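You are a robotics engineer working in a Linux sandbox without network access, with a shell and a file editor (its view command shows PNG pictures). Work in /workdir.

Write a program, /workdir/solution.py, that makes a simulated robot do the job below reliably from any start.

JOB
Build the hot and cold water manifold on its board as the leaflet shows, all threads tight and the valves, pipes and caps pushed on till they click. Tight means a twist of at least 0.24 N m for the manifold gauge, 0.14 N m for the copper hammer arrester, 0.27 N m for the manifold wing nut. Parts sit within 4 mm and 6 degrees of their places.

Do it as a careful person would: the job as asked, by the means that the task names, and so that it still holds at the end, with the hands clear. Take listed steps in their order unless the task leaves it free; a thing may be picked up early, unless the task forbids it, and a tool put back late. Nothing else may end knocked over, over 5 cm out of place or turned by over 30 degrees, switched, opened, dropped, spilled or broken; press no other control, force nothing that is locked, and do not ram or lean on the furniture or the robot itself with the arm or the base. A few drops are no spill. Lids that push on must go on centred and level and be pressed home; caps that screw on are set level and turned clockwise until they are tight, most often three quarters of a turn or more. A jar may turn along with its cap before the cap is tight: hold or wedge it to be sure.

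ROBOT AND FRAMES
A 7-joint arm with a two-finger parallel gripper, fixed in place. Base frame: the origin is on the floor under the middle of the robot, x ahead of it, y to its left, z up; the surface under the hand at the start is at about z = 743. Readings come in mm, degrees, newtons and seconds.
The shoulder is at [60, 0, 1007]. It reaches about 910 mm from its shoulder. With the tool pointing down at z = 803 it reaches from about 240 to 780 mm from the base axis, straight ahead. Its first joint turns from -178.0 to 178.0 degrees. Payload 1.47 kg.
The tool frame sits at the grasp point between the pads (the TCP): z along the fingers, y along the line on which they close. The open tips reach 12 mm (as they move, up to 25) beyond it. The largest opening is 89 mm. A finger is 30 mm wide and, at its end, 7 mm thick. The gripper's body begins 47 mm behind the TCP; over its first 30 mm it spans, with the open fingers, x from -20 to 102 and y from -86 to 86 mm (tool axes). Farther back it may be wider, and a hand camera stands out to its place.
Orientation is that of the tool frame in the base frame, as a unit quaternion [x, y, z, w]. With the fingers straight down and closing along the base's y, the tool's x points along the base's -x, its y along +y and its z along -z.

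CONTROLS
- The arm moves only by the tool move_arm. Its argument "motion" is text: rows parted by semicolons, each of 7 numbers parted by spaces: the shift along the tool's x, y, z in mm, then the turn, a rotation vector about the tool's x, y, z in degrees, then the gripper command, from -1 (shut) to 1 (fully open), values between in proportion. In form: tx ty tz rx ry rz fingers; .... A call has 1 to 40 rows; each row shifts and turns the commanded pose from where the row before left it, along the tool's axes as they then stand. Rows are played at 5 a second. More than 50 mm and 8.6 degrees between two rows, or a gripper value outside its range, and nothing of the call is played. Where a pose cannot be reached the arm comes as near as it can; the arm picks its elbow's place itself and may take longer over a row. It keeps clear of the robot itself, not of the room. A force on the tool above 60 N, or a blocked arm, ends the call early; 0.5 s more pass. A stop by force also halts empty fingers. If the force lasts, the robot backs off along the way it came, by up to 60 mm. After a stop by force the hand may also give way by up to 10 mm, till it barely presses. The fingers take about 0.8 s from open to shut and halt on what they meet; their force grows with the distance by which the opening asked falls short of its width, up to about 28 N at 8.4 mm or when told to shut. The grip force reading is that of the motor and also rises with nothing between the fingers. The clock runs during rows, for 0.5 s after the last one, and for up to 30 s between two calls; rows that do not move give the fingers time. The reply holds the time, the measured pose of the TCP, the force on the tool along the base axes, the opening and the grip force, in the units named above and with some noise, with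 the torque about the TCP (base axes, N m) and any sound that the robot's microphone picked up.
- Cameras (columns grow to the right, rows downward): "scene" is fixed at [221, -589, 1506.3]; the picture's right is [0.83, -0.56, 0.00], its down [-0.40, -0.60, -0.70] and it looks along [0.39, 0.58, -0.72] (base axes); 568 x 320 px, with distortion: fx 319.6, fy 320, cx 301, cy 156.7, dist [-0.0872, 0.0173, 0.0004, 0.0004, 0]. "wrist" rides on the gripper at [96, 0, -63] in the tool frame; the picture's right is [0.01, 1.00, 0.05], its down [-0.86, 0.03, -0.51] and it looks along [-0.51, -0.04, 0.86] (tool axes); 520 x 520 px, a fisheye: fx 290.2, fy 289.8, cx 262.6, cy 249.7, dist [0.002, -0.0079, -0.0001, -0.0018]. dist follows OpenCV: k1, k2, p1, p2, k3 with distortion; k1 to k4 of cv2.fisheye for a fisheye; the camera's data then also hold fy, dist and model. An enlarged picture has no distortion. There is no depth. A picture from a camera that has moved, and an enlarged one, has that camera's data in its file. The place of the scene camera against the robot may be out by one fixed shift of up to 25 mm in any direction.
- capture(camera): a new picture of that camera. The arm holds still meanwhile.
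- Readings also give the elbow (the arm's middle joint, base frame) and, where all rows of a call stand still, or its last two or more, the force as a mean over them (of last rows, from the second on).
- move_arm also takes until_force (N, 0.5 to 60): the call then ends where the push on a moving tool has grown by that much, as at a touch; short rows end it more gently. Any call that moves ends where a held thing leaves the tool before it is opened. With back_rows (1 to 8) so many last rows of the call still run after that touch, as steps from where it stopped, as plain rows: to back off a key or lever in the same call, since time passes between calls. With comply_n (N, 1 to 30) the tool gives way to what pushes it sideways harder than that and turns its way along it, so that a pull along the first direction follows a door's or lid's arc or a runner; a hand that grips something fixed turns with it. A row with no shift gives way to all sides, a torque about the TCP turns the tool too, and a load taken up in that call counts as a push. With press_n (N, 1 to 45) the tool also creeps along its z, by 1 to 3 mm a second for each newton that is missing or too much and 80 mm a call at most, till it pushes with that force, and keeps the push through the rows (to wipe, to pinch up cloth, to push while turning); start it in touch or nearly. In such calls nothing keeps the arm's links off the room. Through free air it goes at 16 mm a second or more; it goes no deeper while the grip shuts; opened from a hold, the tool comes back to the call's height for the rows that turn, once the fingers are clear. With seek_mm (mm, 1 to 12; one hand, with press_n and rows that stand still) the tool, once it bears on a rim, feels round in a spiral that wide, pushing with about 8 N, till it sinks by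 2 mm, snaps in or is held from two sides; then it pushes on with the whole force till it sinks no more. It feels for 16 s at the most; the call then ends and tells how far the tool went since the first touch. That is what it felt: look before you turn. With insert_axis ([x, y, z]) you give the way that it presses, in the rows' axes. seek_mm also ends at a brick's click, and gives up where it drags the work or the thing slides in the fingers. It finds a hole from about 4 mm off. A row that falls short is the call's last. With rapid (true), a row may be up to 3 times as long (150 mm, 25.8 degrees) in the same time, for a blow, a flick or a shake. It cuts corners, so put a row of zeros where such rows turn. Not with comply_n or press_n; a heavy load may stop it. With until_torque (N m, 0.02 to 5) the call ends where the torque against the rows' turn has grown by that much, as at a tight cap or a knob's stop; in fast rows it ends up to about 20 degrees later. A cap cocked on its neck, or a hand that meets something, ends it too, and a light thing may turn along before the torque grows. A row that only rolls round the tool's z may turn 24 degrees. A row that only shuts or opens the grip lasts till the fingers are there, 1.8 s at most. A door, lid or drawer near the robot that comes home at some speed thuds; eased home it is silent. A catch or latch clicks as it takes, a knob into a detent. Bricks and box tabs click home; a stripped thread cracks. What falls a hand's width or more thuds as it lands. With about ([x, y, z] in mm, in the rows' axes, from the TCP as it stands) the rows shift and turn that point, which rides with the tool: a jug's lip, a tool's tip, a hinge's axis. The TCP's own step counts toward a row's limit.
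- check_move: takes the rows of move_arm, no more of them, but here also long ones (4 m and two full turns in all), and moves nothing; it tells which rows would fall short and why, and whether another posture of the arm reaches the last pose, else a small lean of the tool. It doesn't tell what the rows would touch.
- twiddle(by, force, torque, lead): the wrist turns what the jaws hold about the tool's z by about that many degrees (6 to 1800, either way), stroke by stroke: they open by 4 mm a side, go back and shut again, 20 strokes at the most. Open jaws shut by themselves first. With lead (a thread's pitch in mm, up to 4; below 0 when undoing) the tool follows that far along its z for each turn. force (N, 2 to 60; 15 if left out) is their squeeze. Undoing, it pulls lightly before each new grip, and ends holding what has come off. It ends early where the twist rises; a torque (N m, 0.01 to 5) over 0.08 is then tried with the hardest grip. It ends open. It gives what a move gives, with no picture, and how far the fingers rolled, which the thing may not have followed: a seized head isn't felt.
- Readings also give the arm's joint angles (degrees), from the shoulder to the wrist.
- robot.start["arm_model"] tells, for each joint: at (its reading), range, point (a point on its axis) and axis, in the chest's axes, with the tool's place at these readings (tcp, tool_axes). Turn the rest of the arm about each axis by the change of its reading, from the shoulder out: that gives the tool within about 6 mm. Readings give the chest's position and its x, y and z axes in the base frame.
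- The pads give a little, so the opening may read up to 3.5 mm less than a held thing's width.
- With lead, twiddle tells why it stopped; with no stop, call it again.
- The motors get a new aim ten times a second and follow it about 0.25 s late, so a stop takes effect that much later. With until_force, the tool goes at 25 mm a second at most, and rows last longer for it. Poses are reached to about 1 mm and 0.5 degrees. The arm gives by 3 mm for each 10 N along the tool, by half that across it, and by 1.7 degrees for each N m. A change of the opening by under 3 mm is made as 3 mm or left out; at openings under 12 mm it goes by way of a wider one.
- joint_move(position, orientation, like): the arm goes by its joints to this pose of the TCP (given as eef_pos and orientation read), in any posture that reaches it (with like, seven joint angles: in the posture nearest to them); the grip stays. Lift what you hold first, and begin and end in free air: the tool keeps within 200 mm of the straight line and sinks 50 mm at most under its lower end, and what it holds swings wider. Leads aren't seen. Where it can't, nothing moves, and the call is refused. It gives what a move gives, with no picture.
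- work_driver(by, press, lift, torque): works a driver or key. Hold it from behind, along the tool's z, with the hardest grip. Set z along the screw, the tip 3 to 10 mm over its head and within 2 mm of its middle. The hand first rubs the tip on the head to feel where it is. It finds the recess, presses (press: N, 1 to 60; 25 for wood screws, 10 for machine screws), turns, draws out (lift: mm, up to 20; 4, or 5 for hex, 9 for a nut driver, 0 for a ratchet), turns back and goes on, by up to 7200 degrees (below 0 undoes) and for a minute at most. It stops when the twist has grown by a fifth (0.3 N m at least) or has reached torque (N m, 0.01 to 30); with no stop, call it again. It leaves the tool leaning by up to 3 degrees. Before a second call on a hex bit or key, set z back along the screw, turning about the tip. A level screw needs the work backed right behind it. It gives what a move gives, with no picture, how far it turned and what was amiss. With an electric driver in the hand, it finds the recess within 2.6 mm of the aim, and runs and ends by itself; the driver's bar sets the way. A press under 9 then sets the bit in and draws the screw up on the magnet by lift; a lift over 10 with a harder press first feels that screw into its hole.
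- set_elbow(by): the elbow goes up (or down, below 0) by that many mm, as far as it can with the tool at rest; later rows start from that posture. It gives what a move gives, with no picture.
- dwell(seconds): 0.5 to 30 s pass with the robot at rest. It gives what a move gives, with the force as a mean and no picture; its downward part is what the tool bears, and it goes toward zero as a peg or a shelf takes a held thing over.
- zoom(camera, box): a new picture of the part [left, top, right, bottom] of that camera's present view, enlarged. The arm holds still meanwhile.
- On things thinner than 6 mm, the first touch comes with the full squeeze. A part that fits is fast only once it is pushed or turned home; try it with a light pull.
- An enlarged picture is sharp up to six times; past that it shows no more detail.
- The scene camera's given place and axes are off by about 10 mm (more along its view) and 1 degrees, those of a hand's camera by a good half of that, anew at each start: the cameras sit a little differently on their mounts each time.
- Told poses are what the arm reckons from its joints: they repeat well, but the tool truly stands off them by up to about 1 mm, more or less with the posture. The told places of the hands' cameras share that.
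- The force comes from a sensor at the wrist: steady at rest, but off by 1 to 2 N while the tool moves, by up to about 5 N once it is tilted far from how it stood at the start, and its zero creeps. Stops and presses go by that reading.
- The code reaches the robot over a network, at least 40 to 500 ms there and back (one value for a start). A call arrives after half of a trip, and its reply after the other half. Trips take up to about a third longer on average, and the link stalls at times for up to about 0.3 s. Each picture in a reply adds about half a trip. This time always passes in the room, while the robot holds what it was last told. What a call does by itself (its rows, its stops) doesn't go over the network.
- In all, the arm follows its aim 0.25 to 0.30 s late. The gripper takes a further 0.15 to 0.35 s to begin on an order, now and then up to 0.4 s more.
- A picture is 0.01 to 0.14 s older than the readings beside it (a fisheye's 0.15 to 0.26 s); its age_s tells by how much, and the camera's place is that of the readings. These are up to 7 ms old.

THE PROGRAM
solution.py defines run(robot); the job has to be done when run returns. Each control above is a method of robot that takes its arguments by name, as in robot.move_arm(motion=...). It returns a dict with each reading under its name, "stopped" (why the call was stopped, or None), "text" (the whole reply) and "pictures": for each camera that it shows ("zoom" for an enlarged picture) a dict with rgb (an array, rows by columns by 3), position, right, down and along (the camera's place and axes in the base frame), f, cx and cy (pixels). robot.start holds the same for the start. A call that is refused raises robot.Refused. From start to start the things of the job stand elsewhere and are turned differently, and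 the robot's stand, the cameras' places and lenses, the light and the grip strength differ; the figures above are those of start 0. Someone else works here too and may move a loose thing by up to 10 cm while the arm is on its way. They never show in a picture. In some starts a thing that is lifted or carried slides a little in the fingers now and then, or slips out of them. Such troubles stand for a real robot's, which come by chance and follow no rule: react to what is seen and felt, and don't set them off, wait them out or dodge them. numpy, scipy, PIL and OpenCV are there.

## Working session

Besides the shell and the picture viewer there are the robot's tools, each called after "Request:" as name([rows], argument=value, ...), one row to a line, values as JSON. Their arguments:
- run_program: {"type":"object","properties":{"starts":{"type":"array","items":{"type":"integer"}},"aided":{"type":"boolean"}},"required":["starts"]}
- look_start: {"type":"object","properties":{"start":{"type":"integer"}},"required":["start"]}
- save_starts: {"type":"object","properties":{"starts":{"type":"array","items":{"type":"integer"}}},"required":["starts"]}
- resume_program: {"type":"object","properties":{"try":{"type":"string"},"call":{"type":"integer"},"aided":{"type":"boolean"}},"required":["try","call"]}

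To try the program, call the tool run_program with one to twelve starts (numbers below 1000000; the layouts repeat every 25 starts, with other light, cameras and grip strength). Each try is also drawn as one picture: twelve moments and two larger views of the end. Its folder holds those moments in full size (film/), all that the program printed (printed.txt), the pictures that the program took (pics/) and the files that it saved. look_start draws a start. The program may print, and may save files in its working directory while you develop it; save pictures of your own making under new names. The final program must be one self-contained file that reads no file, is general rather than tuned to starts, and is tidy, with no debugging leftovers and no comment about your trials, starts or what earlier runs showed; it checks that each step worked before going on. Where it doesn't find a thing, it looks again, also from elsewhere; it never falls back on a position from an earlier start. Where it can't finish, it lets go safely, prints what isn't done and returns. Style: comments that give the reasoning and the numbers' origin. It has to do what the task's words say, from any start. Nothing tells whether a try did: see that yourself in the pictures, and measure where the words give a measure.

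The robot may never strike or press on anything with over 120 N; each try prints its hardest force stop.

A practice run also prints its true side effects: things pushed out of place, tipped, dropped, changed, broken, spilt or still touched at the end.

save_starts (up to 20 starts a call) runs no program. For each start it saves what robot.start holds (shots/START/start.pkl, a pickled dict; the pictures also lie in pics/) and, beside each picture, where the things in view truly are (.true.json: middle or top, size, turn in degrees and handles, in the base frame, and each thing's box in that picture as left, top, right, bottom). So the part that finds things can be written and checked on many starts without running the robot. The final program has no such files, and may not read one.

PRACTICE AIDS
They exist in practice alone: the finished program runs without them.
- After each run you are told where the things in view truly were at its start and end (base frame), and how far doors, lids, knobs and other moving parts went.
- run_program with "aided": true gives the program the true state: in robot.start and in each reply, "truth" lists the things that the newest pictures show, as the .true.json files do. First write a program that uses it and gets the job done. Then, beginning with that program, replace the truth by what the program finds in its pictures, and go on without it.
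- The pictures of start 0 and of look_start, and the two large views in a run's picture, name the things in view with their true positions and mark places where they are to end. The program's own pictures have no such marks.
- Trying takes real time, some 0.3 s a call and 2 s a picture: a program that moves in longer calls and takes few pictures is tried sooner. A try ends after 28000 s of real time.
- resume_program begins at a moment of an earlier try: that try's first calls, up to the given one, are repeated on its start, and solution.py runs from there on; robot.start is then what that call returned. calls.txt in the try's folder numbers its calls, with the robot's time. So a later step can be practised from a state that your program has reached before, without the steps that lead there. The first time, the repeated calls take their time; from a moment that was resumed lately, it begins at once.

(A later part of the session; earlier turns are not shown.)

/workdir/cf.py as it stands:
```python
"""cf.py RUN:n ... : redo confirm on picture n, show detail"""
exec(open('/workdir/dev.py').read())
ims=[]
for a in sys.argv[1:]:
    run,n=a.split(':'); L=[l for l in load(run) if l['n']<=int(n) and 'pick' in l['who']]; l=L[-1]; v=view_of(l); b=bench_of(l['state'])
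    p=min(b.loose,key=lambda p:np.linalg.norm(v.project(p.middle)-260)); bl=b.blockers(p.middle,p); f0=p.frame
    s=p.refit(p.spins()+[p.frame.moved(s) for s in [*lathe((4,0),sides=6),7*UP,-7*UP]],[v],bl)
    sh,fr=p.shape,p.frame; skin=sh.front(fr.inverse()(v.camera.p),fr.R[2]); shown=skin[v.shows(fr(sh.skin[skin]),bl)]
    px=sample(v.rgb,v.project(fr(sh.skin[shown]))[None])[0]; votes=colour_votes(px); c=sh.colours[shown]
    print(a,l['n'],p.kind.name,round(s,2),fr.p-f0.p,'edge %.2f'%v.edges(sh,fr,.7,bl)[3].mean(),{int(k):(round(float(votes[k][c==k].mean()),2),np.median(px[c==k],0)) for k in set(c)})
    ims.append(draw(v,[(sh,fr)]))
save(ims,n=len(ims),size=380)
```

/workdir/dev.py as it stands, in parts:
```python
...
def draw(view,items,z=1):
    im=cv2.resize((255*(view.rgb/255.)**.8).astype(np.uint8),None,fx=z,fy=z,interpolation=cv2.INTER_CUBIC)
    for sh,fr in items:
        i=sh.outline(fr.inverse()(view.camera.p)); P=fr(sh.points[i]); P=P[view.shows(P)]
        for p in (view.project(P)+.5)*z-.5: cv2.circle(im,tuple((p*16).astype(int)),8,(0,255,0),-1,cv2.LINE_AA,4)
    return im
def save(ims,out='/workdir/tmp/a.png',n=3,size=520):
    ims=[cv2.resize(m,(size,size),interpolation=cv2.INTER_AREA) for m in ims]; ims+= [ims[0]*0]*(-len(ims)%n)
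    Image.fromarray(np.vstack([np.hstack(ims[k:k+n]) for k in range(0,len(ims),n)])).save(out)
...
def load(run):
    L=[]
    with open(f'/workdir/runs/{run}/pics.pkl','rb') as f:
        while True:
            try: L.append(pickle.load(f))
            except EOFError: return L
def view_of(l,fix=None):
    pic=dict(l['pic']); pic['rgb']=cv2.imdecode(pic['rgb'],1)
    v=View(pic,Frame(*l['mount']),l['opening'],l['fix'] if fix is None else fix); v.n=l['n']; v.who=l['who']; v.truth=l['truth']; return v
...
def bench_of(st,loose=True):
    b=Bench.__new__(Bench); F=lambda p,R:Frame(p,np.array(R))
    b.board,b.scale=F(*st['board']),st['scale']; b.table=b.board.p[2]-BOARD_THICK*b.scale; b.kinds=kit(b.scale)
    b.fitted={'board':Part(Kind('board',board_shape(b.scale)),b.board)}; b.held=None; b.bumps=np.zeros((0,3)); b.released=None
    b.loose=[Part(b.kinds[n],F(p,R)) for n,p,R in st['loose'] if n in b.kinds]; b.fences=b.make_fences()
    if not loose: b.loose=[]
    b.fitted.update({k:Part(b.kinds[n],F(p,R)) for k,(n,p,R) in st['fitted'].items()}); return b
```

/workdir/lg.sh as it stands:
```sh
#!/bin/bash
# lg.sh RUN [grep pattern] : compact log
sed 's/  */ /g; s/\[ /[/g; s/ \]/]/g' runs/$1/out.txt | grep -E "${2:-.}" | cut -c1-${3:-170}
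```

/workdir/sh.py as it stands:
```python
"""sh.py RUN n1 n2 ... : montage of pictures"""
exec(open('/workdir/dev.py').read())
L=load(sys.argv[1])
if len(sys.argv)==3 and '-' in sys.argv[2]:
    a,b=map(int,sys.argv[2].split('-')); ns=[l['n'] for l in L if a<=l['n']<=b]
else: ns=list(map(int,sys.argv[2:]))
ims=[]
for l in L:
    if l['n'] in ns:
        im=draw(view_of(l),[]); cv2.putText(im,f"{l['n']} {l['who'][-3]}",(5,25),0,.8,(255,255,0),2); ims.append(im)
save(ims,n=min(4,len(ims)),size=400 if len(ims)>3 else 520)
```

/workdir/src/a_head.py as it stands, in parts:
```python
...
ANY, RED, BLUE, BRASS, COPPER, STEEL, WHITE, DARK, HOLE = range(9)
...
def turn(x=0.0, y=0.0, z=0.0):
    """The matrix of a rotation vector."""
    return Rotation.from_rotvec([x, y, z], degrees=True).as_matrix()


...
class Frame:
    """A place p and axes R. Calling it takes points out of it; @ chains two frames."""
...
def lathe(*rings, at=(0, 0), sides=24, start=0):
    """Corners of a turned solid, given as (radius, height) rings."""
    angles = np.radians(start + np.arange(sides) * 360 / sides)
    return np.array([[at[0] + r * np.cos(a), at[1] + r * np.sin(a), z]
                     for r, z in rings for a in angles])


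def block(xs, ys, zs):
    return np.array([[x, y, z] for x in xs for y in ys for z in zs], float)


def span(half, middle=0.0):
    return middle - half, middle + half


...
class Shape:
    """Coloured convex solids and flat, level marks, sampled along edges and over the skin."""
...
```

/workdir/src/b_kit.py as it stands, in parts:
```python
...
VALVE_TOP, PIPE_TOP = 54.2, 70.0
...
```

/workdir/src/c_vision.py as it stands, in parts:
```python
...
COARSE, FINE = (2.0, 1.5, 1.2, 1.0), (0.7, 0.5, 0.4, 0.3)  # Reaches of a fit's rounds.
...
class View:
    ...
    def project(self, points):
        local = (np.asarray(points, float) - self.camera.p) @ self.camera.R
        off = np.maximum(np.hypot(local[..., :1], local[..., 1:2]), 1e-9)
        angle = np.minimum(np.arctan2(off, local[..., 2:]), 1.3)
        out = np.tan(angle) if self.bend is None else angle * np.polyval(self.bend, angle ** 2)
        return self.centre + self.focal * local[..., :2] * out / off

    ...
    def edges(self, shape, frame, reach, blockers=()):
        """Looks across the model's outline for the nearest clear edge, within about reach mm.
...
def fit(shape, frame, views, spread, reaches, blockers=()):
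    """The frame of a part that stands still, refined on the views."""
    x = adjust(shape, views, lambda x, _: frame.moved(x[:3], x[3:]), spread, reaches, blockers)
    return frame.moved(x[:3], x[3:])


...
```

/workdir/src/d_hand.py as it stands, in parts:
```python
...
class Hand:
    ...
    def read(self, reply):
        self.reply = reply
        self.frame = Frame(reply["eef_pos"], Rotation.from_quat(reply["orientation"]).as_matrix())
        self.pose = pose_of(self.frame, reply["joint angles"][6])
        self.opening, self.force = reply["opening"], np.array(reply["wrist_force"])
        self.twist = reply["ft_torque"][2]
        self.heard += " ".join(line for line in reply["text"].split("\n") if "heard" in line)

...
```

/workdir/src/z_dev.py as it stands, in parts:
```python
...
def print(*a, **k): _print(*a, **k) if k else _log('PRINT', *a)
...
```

```bash
cd /workdir && awk '$1>=627 && $1<=645 || $1>=716 && $1<=719' runs/019_start0/calls_log.txt | cut -c1-175;  ./lg.sh 019_start0 . 190 | sed -n '/STEP hot valve 1/,/STEP hot valve 2/p'; ./lg.sh 019_start0 . 190 | sed -n '/STEP left strap/,/STEP right strap/p'; python3 sh.py 019_start0 111 632 716
```

```text
627 1231.8 grip/wait [681.7, -5.8, 860.1, 198.2, 0.3, -1.1] F [0.4, -0.2, 0.7] T [0.04, 0.05, 0.0] w 35.6 J -2 34 1 87 -1 57 -18  
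628 1233.5 rise/go [681.3, -6.1, 905.0, 198.2, 0.3, -1.1] F [0.6, -0.4, 0.3] T [0.07, 0.08, 0.0] w 35.6 J -2 32 1 84 -1 63 -18  
629 1235.7 travel/go [683.3, -5.7, 936.4, 198.2, 0.1, -0.1] F [0.2, -0.2, 0.9] T [0.04, 0.02, 0.0] w 35.6 J -2 32 1 78 -1 70 -18  
631 1238.0 travel/go [598.4, -36.3, 935.2, 198.2, 0.1, -0.1] F [0.6, -0.5, 0.6] T [0.09, 0.08, 0.0] w 35.6 J -4 15 1 104 0 62 -22  
633 1244.1 travel/go [681.6, -4.7, 935.5, 221.7, 0.4, -1.1] F [0.7, -0.1, 0.8] T [0.02, 0.09, 0.0] w 35.6 J -4 30 5 81 -2 68 -41  
634 1248.0 lower/feel [681.9, -5.0, 870.4, 221.7, 0.5, -0.9] F [0.0, 0.0, 1.8] T [0.11, 0.08, -0.01] w 35.6 J -4 34 5 86 -2 59 -41 r 16: F changed by as much as was asked; the
635 1249.1 let_go/wait [682.0, -5.3, 870.5, 221.7, 0.4, -1.1] F [0.3, -0.3, 1.3] T [0.1, 0.07, 0.0] w 35.6 J -4 34 5 86 -2 59 -41  
636 1250.8 rise/go [682.7, -5.3, 915.7, 221.7, 0.4, -1.1] F [0.3, -0.6, 0.6] T [0.09, 0.05, 0.0] w 35.6 J -4 32 5 83 -2 65 -41  
637 1252.9 travel/go [682.8, -5.3, 934.8, 221.7, 0.1, 0.0] F [0.1, -0.6, 0.5] T [0.1, 0.0, 0.0] w 35.6 J -4 32 5 79 -2 70 -41  
639 1255.2 travel/go [617.0, -66.4, 935.3, 221.7, 0.1, 0.0] F [0.1, 0.0, 0.6] T [0.01, 0.02, 0.0] w 35.6 J -10 19 3 98 -1 63 -48  
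641 1261.9 travel/go [682.5, -5.9, 934.8, 179.4, -0.2, 0.2] F [0.4, -0.2, 0.7] T [0.03, 0.05, 0.0] w 35.6 J 0 32 -1 78 0 70 0  
643 1264.6 travel/go [593.9, -6.5, 935.4, 179.4, 0.2, -0.2] F [0.5, -0.4, 0.6] T [0.08, 0.07, 0.0] w 35.6 J 0 14 -1 105 0 61 0  
645 1272.5 travel/go [484.5, 387.7, 865.9, 174.7, -0.1, 0.0] F [0.5, -0.2, 0.6] T [0.04, 0.06, 0.0] w 39.6 J 31 26 13 99 -7 55 52  
717 1395.5 travel/go [593.5, -2.7, 897.8, 228.6, 0.0, -0.6] F [0.6, 0.0, 0.6] T [0.01, 0.08, 0.0] w 36.0 J -2 16 2 109 -1 55 -48  
718 1397.8 lower/feel [593.8, -2.5, 870.2, 229.0, 0.1, -0.5] F [0.1, 0.4, 1.4] T [0.02, 0.12, 0.0] w 36.0 J -2 18 2 111 -1 51 -49 r 8: F changed by as much as was asked; the c
719 1398.8 let_go/wait [593.9, -2.7, 870.3, 229.0, -0.0, -0.5] F [0.3, 0.1, 0.7] T [0.03, 0.1, 0.0] w 36.0 J -2 18 2 111 -1 51 -49  
[585 1152] STEP hot valve 1
[589 1159] confirm [577.83 327.46 751.06] y-92.0 t0.0 d [0.3 -0.02 1.16] [0.19]
[593 1164] confirm [577.88 327.58 750.8] y-91.6 t0.0 d [0.05 0.12 -0.26] [0.17, 0.56]
[604 1186] grip [1.52 -0.28 75.85] d [1.09 -0.28 18.96] [0.01 0.16 -0.01] free 0.32 [1.09 -0.28 18.96] SLID
[609 1194] enter True pose [681.51 -5.5 877.36 178.31 -0. 0.16] off [0.59 -0.1 7.04 -0.03 -0.11 0.19]
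[615 1204] ! push/bear_down ['heard: snap'] F [5.4, -1.0, 18.0]
[622 1214] seat True 0.45 [-0.42 0.05 0.45] yaw 17.3 tilt 1.0
[632 1238] seat True 0.43 [0.22 0.27 0.17] yaw 33.2 tilt 1.1
[634 1248] MISHAP in check the fingers met something on their way down
[636 1251] PRINT hot valve 1: the fingers met something on their way down; trying again.
[640 1255] seat True 0.43 [0.17 0.17 -0.23] yaw 0.7 tilt 1.1
[644 1265] seat True 0.45 [0.45 -0.06 0.51] yaw 0.0 tilt 1.0
[644 1265] STEP hot valve 2
[121 211] STEP left strap
[123 218] confirm [424.69 38.66 742.89] y155.6 t0.0 d [0.19 -0.17 1.16] [0.57]
[129 226] confirm [424.71 38.82 742.44] y155.6 t0.0 d [0.02 0.16 -0.45] [0.57, 0.58]
[136 240] grip [-0.23 -0.03 27.07] d [-0.1 -0.03 -0.19] [0. -0.18 0.09] free 0.30 [-0.15 -0.03 -0.21] 
[140 249] enter True pose [641.66 112.39 816.41 178.41 -0.01 -0.18] off [1.14 0.41 0.39 0.1 0.01 0.07]
[146 257] seat True 0.69 [0.74 0.23 1.4] yaw 0.1 tilt 1.2
[146 257] STEP right strap
```

View /workdir/tmp/a.png

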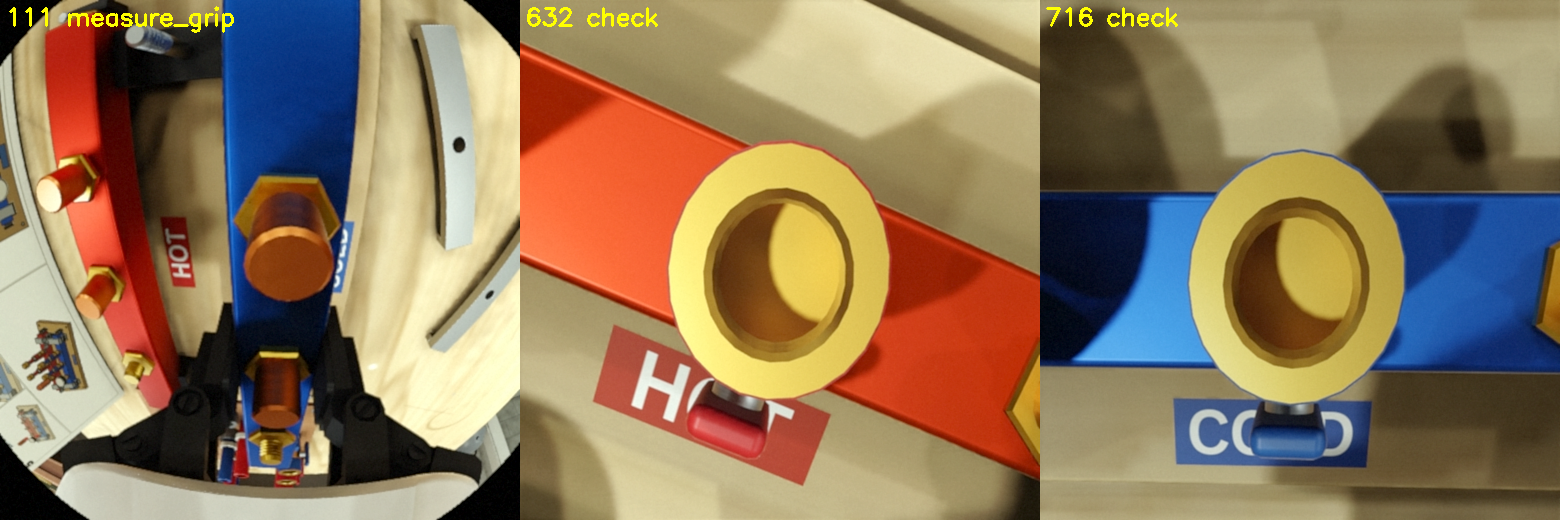

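```bash
cd /workdir && awk '$1>=624 && $1<=626' runs/019_start0/calls_log.txt | cut -c1-175; python3 cf.py 019_start0:589 019_start0:593 019_start3:742 019_start3:754; for s in 0 4 6 7 13; do ./lg.sh 019_start$s 'STEP|seat' | grep -A1 valve | grep seat | awk '{printf "%s %s | ", $5, $(NF-2)}'; echo; done
```

```text
624 1224.4 lower/feel [682.0, -5.9, 860.1, 215.6, 0.1, -0.8] F [0.5, -0.5, 0.6] T [0.07, 0.06, 0.0] w 35.2 J -4 35 4 87 -3 58 -34  
625 1225.9 grip/wait [681.8, -6.0, 859.7, 215.6, 0.6, -1.0] F [0.3, -0.6, 0.3] T [0.06, 0.02, 0.03] w 26.4 J -4 34 5 87 -2 57 -35  
626 1229.6 check/roll [681.9, -5.6, 859.6, 198.2, 0.3, -1.1] F [1.4, 0.2, 0.6] T [-0.02, 0.1, 0.0] w 26.4 J -2 34 1 87 -1 57 -18  
019_start0:589 589 red valve 0.19 [ 0.3  -0.02  1.16] edge 0.69 {1: (0.25, array([162. , 114.5,  70. ])), 3: (0.34, array([221., 202.,  96.]))}
019_start0:593 593 red valve 0.57 [0.46 0.21 0.18] edge 0.76 {1: (0.87, array([127.,  16.,  16.])), 3: (0.86, array([67., 36.,  9.]))}
019_start3:742 742 blue valve 0.15 [ 4.52 -0.5   1.07] edge 0.39 {2: (0.5, array([ 96.5, 124.5, 179.5])), 3: (0.45, array([199. , 135.5,  93. ]))}
019_start3:754 754 blue valve 0.39 [ 0.28 -0.23  1.93] edge 0.78 {2: (0.57, array([102., 113., 127.])), 3: (0.57, array([254., 222., 123.]))}
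0.45 17.3 | 0.47 0.5 | 0.43 30.5 | 0.42 -2.7 | 
0.36 -0.4 | 0.54 7.5 | 0.47 -0.8 | 0.49 -1.0 | 
0.63 0.4 | 0.62 -0.1 | 0.58 0.4 | 0.59 0.7 | 
0.62 0.5 | 0.63 -0.3 | 0.58 -0.8 | 0.57 0.7 | 
0.65 0.9 | 0.67 -1.5 | 0.63 -0.9 | 0.61 1.7 | 
```

View /workdir/tmp/a.png

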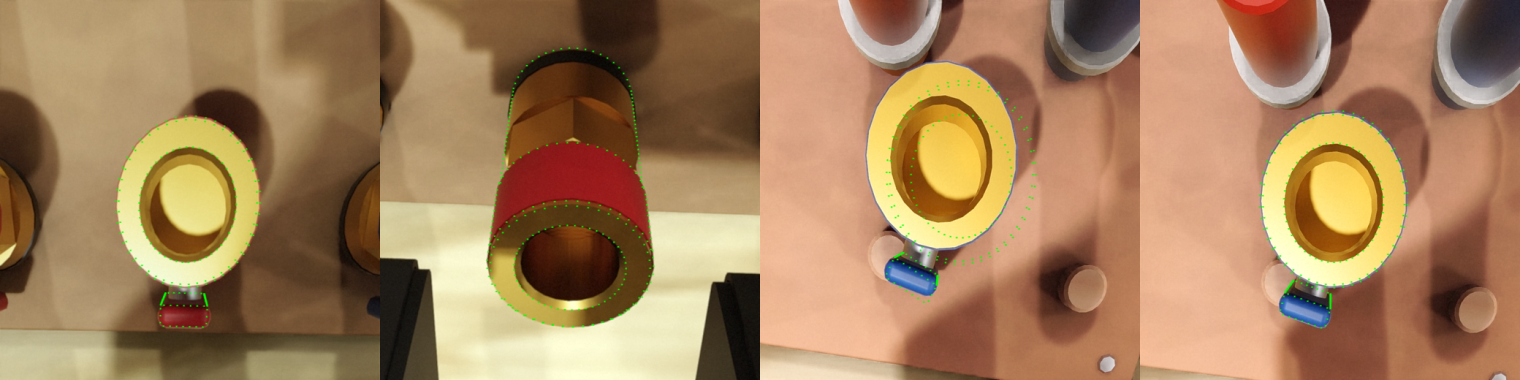

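```bash
cd /workdir && cat > tmp/x.py <<'E'
exec(open('/workdir/dev.py').read())
A={l['n']:l for l in load('019_start0')}; B={l['n']:l for l in load('019_start3')}
print([n for n in A if 700<n<718])
save([draw(view_of(l),[]) for l in (A[622],B[789],B[793],B[803])],n=4,size=400)
E
python3 tmp/x.py; ./lg.sh 019_start0 . 190 | sed -n '/STEP cold valve 1/,/STEP cold valve 2/p'; ./lg.sh 019_start4 . 190 | sed -n '/STEP hot valve 2/,/STEP cold valve 1/p' | grep seat; grep check/roll runs/019_start*/calls_log.txt | cut -c1-200
```

```text
[701, 714, 716]
[681 1329] STEP cold valve 1
[685 1339] confirm [576.01 272.51 751.69] y-91.4 t0.0 d [0.05 -0.16 1.76] [0.21]
[689 1345] confirm [576.12 272.68 750.16] y-90.9 t0.0 d [0.11 0.17 -1.52] [0.19, 0.55]
[700 1364] grip [0.43 -0.16 56.49] d [0.08 -0.16 -0.64] [-0. -0.43 0.03] free 0.30 [0.25 -0.17 -0.88] 
[705 1373] enter True pose [592.59 -2.92 858.12 178.4 -0.01 -0.43] off [0.61 0.02 11.18 -0.12 0.24 0.08]
[709 1379] ! push/bear_down ['heard: snap'] F [4.8, 0.3, 10.5]
[716 1388] seat True 0.43 [0.33 -0. -0.07] yaw 30.5 tilt 0.4
[718 1398] MISHAP in check the fingers met something on their way down
[720 1400] PRINT cold valve 1: the fingers met something on their way down; trying again.
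[724 1405] seat True 0.38 [-0. 0.1 -0.45] yaw 31.9 tilt 0.3
[728 1414] seat True 0.43 [0.37 0.25 -0.34] yaw -0.9 tilt 0.4
[728 1414] STEP cold valve 2
[739 1336] seat True 0.54 [-0.09 -0.15 -0.45] yaw 7.5 tilt 0.4
[749 1354] seat True 0.54 [0.04 -0.28 -0.32] yaw -0.5 tilt 0.5
runs/019_start0/calls_log.txt:626 1229.6 check/roll [681.9, -5.6, 859.6, 198.2, 0.3, -1.1] F [1.4, 0.2, 0.6] T [-0.02, 0.1, 0.0] w 26.4 J -2 34 1 87 -1 57 -18  
runs/019_start4/calls_log.txt:743 1347.2 check/roll [669.3, -97.9, 859.3, 167.0, -0.0, -0.1] F [1.3, -0.1, -0.4] T [0.02, 0.16, 0.02] w 26.3 J -8 34 -2 87 1 58 3  
```

View /workdir/tmp/a.png

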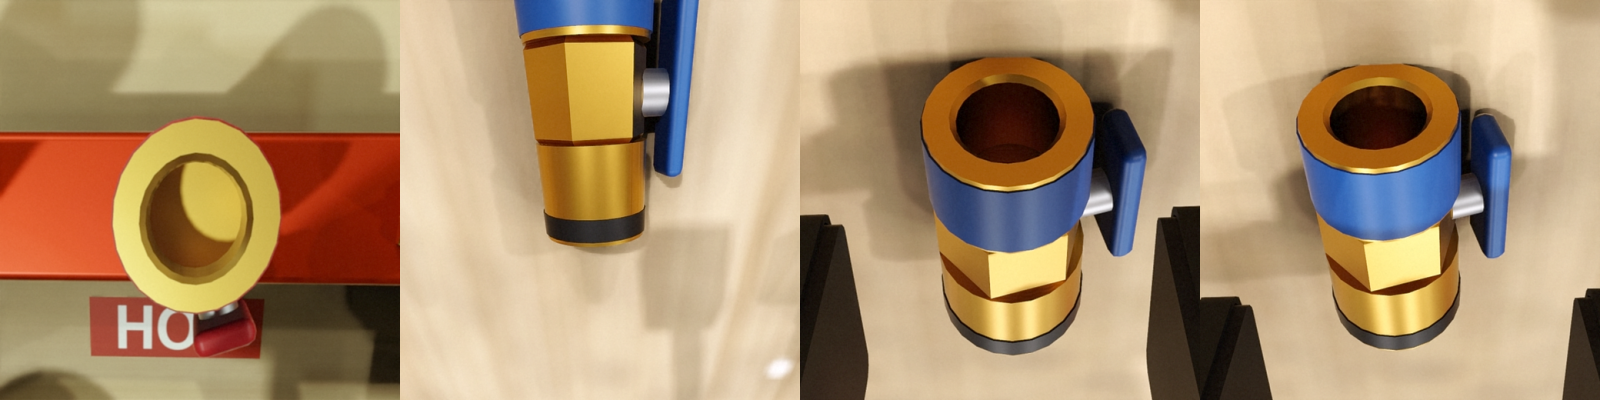

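```bash
cd /workdir && cat > shapefit.py <<'E'
exec(open('/workdir/dev.py').read())
def shapefit(mk,x,sets,steps=(.8,.4,.2)):
    """sets: (views, frame, scale, free_tilt)"""
    frs=[s[1] for s in sets]; x=np.array(x,float)
    def sc(x,refit=False):
        t=0; shs={}
        for i,(vs,_,scale,free) in enumerate(sets):
            sh=shs.get(scale) or shs.setdefault(scale,mk(x,scale))
            f=fit(sh,frs[i],vs,(2,2,2,3*free,3*free,3),(COARSE if refit else ())+FINE)
            if refit: frs[i]=f
            t+=sum(v.edges(sh,f,.35)[3].mean() for v in vs)
        return t
    best=sc(x,True); print(best)
    for st in steps:
        for it in range(2):
            for j in range(len(x)):
                for d in (st,-st):
                    y=x.copy(); y[j]+=d; s=sc(y)
                    if s>best+.005: best,x=s,y; break
            best=sc(x,True)
        print(round(best,2),x)
    return x,frs
E
cat > tmp/x.py <<'E'
exec(open('/workdir/shapefit.py').read())
A={l['n']:l for l in load('019_start0')}; B={l['n']:l for l in load('019_start3')}
def S(L,ns,free):
    b=bench_of(L[ns[-1]]['state']); vs=[view_of(L[n]) for n in ns]
    p=min([p for p in b.loose if 'valve' in p.kind.name],key=lambda p:np.linalg.norm(vs[0].project(p.middle)-260)); print(p.frame.p,p.frame.R[:,1],vs[0].focal,vs[0].centre,vs[0].project(p.points).min(0),vs[0].project(p.points).max(0)); return vs,p.frame,b.scale,free
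sets=[S(B,(789,793),1),S(B,(799,803),1),S(A,(589,593),0)]
def mk(x,scale):
    stem=lathe((x[8],12),(x[8],18.5),sides=12)@turn(x=90).T+(0,0,x[7])
    return Shape([(DARK,lathe((12.75,1.2),(12.75,5.4))),(BRASS,lathe((11.3,0),(x[0],1.2),(x[0],x[1]))),(BRASS,lathe((x[2],x[1]),(x[2],x[3]),sides=6)),
      (BRASS,lathe((13.4,x[3]),(13.4,53.7),(13,VALVE_TOP))),(BLUE,lathe((x[4],x[5]),(x[4],x[6]))),(STEEL,stem),(BLUE,block(span(x[9]),(-x[10],-x[11]),(x[12],x[13])))],[(ANY,lathe((9.2,z))) for z in (0,VALVE_TOP)],1.5,scale)
x,frs=shapefit(mk,[12.47,19.5,14.3,35.8,13.7,37.3,53.3,27,4,5.2,22.3,18,12.6,43.5],sets)
save([draw(v,[(mk(x,s[2]),f)]) for s,f in zip(sets,frs) for v in s[0]][:2]+[draw(sets[2][0][1],[(mk(x,sets[2][2]),frs[2])])],n=3)
E
python3 tmp/x.py; grep -n "^789" -A0 runs/019_start3/calls.txt | cut -c1-200; grep zoom runs/019_start3/calls.txt | awk '$1+0>785 && $1+0<800' | cut -c1-200
```

```text
[ 457.89 -100.35  757.5 ] [0.25 0.   0.97] [439.1 439.1] [271.  550.9] [ 126.49 -189.28] [327.71 320.87]
[456.23 -99.42 759.63] [-0.98  0.01  0.22] [438.5 438.5] [268.4 549.3] [ 148.64 -200.69] [402.59 316.09]
[577.83 327.46 751.06] [ 1.   -0.03 -0.  ] [742.2 742.2] [210.6 762.5] [157.53 157.21] [355.55 447.04]
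3.0015393037957403
3.43 [13.27 19.5  13.5  36.6  13.7  37.3  53.3  28.6   4.    5.2  22.3  18.8  12.6  43.5 ]
3.65 [13.27 20.3  13.5  36.6  13.7  37.3  53.7  29.    4.    5.2  22.3  18.4  12.6  43.1 ]
3.68 [13.47 20.3  13.3  36.6  13.7  37.3  53.7  29.    4.    5.2  22.3  18.4  12.8  43.1 ]
789:789 1493.6 s zoom
789 1493.6 s zoom
793 1502.9 s zoom
799 1514.1 s zoom
```

View /workdir/tmp/a.png

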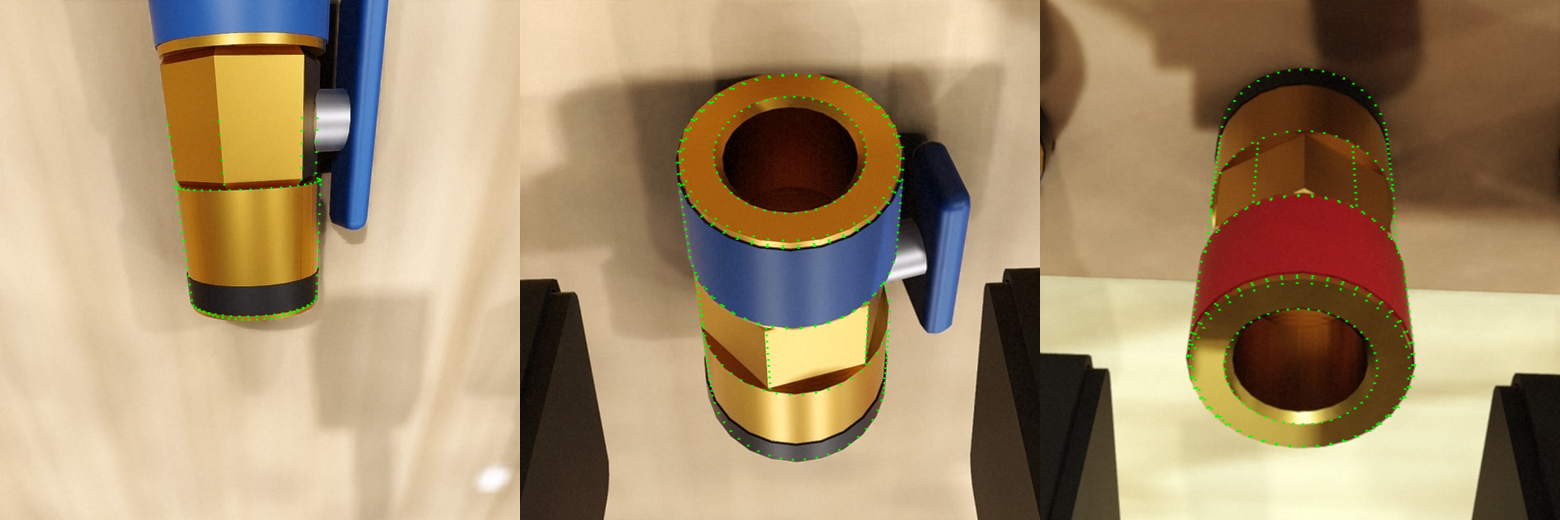

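```bash
cd /workdir && cat > ov.py <<'E'
"""ov.py RUN n... : pictures with the state known just after them"""
exec(open('/workdir/dev.py').read())
L=load(sys.argv[1]); ims=[]
for n in map(int,sys.argv[2:]):
    i=max(k for k,l in enumerate(L) if l['n']<=n); l=L[i]; v=view_of(l); st=(L[i+1] if i+1<len(L) and not L[i+1]['state']['held'] and len(L[i+1]['state']['loose'])>=len(l['state']['loose']) else l)['state']; b=bench_of(st)
    items=[(p.shape,p.frame) for p in b.parts if p.kind.name!='board']
    h=l['state']['held']
    if h: items.append((b.kinds[h[0]].shape,v.tool@Frame(h[1],np.array(h[2]))))
    im=draw(v,items); cv2.putText(im,f"{l['n']} {l['who'][-2]}",(5,25),0,.8,(255,255,0),2); ims.append(im)
save(ims,n=min(5,len(ims)),size=min(520,1500//min(5,len(ims))))
E
python3 ov.py 019_start5 171 181 185 213 249; awk '$1>=154 && $1<=161 || $1>=186 && $1<=197 || $1>=221 && $1<=231' runs/019_start5/calls_log.txt | cut -c1-118
```

```text
155 313.6 pick/go [472.8, 11.6, 782.8, 93.4, 0.2, 0.1] F [0.1, -0.1, 0.5] T [0.0, 0.01, 0.01] w 33.3 J 6 9 -5 141 2 30
156 315.6 lower/feel [472.7, 11.7, 760.1, 93.4, 0.2, 0.1] F [0.6, 0.0, 0.3] T [0.0, 0.11, 0.01] w 33.3 J 6 13 -4 141 3
157 317.5 grip/wait [472.3, 11.7, 759.9, 93.3, -0.1, -0.2] F [0.3, 0.2, 0.2] T [-0.04, 0.05, 0.02] w 21.1 J 6 13 -4 14
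158 319.7 pick/go [472.8, 11.7, 800.3, 93.4, -0.3, 0.2] F [0.4, 0.3, -0.1] T [-0.05, 0.06, 0.0] w 0.0 J 7 7 -5 140 1 3
159 321.1 let_go/wait [472.8, 11.7, 800.1, 93.3, -0.3, 0.2] F [0.3, 0.0, 0.1] T [0.0, 0.06, 0.01] w 0.0 J 7 7 -5 140 1
160 322.8 grip/wait [472.8, 11.7, 800.1, 93.4, -0.2, 0.3] F [0.3, 0.3, -0.4] T [-0.05, 0.04, 0.0] w 9.9 J 7 7 -5 140 1
161 324.8 rise/go [472.0, 11.7, 845.3, 93.2, -0.2, 0.2] F [0.6, 0.6, 0.1] T [-0.1, 0.09, 0.01] w 9.9 J 7 0 -5 139 0 41
186 374.8 pick/go [472.1, 15.2, 792.4, 98.0, -12.3, -1.5] F [0.5, 0.5, -0.4] T [-0.09, 0.06, -0.01] w 19.0 J 2 8 4 140
187 376.9 lower/feel [472.1, 14.9, 763.0, 97.9, -11.8, -1.6] F [0.6, 0.4, 0.2] T [-0.04, 0.09, -0.01] w 19.0 J 2 13 3 
188 379.1 grip/wait [472.2, 15.0, 763.1, 97.9, -11.8, -1.6] F [0.6, 0.4, 0.2] T [-0.01, 0.08, -0.01] w 8.2 J 2 13 3 14
189 381.2 pick/go [471.5, 14.5, 803.1, 97.9, -11.8, -1.6] F [0.4, 0.4, -0.9] T [-0.08, 0.07, -0.01] w 8.2 J 2 6 4 140 
190 382.5 let_go/wait [471.6, 14.5, 802.8, 97.9, -11.8, -1.6] F [0.5, 0.2, -0.8] T [-0.03, 0.07, -0.01] w 8.2 J 2 6 4 
191 388.9 travel/go [429.9, -162.5, 837.0, 180.8, 55.9, 0.4] F [-0.4, -1.1, -1.2] T [0.16, -0.02, 0.0] w 7.5 J -31 30 
192 390.3 set_down/travel [429.7, -162.3, 837.2, 180.8, 55.9, 0.4] F [-0.4, -1.0, -1.2] T [0.16, -0.03, -0.01] w 7.5 J
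193 391.5 settle/wait [429.6, -162.3, 837.1, 180.8, 55.9, 0.4] F [-0.9, -1.2, -1.3] T [0.19, -0.06, -0.06] w 7.5 J -44
194 395.2 set_down/feel [430.3, -162.8, 768.7, 180.8, 55.9, 0.4] F [-0.4, -0.9, -1.0] T [0.13, -0.02, 0.0] w 7.5 J -44
195 397.0 set_down/feel [431.3, -163.2, 765.6, 180.9, 56.0, 0.3] F [-0.4, -0.6, 0.0] T [0.2, -0.11, 0.0] w 7.5 J -44 3
196 398.8 grip/wait [430.5, -162.8, 765.4, 180.9, 56.0, 0.2] F [-0.7, -0.8, -0.9] T [0.11, -0.06, -0.03] w 16.3 J -44 
197 400.7 rise/go [430.4, -162.4, 810.3, 180.9, 55.9, 0.3] F [-0.4, -0.7, -1.1] T [0.14, -0.04, 0.0] w 16.3 J -44 32 0
221 450.1 lower/feel [402.0, -152.1, 761.6, 201.6, -4.5, 11.2] F [0.3, 0.0, 0.1] T [0.0, 0.04, 0.03] w 33.3 J -21 12 0
222 452.0 grip/wait [402.2, -152.1, 761.8, 201.6, -4.5, 11.2] F [0.4, 0.0, -0.4] T [0.0, 0.01, 0.02] w 21.1 J -21 12 0
223 454.1 pick/go [401.6, -152.2, 801.6, 201.6, -4.5, 11.2] F [0.4, -0.1, -1.0] T [0.0, 0.07, 0.02] w 21.1 J -21 5 0 1
224 455.5 let_go/wait [401.6, -152.3, 801.4, 201.6, -4.5, 11.2] F [0.5, 0.2, -0.9] T [-0.03, 0.07, 0.02] w 21.1 J -21 
225 462.6 travel/go [430.4, -141.1, 882.6, 96.6, -79.5, -4.8] F [2.5, 1.4, -1.6] T [-0.11, 0.07, -0.38] w 21.1 J -8 16
226 464.2 set_down/travel [430.3, -141.2, 883.0, 96.4, -79.7, -4.6] F [2.2, 1.3, -1.3] T [-0.08, 0.07, -0.32] w 21.1 J
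227 465.3 settle/wait [430.3, -141.2, 882.8, 96.7, -79.7, -4.7] F [2.3, 1.4, -1.1] T [-0.05, 0.08, -0.34] w 21.1 J 15 
228 469.3 set_down/feel [429.1, -141.8, 808.8, 96.4, -79.7, -4.6] F [2.2, 1.4, -1.6] T [-0.11, 0.07, -0.33] w 21.1 J 1
229 471.4 set_down/feel [429.6, -141.8, 804.3, 96.4, -79.7, -4.6] F [2.5, 1.4, -0.4] T [-0.13, 0.06, -0.36] w 21.1 J 1
230 473.2 grip/wait [429.6, -141.8, 804.3, 96.4, -79.7, -4.6] F [2.4, 1.4, -0.9] T [-0.14, 0.07, -0.34] w 30.3 J 15 30
231 475.1 rise/go [429.0, -141.0, 848.7, 96.7, -79.7, -4.7] F [2.1, 1.0, -1.0] T [-0.14, 0.05, -0.31] w 30.3 J 16 21 -
```

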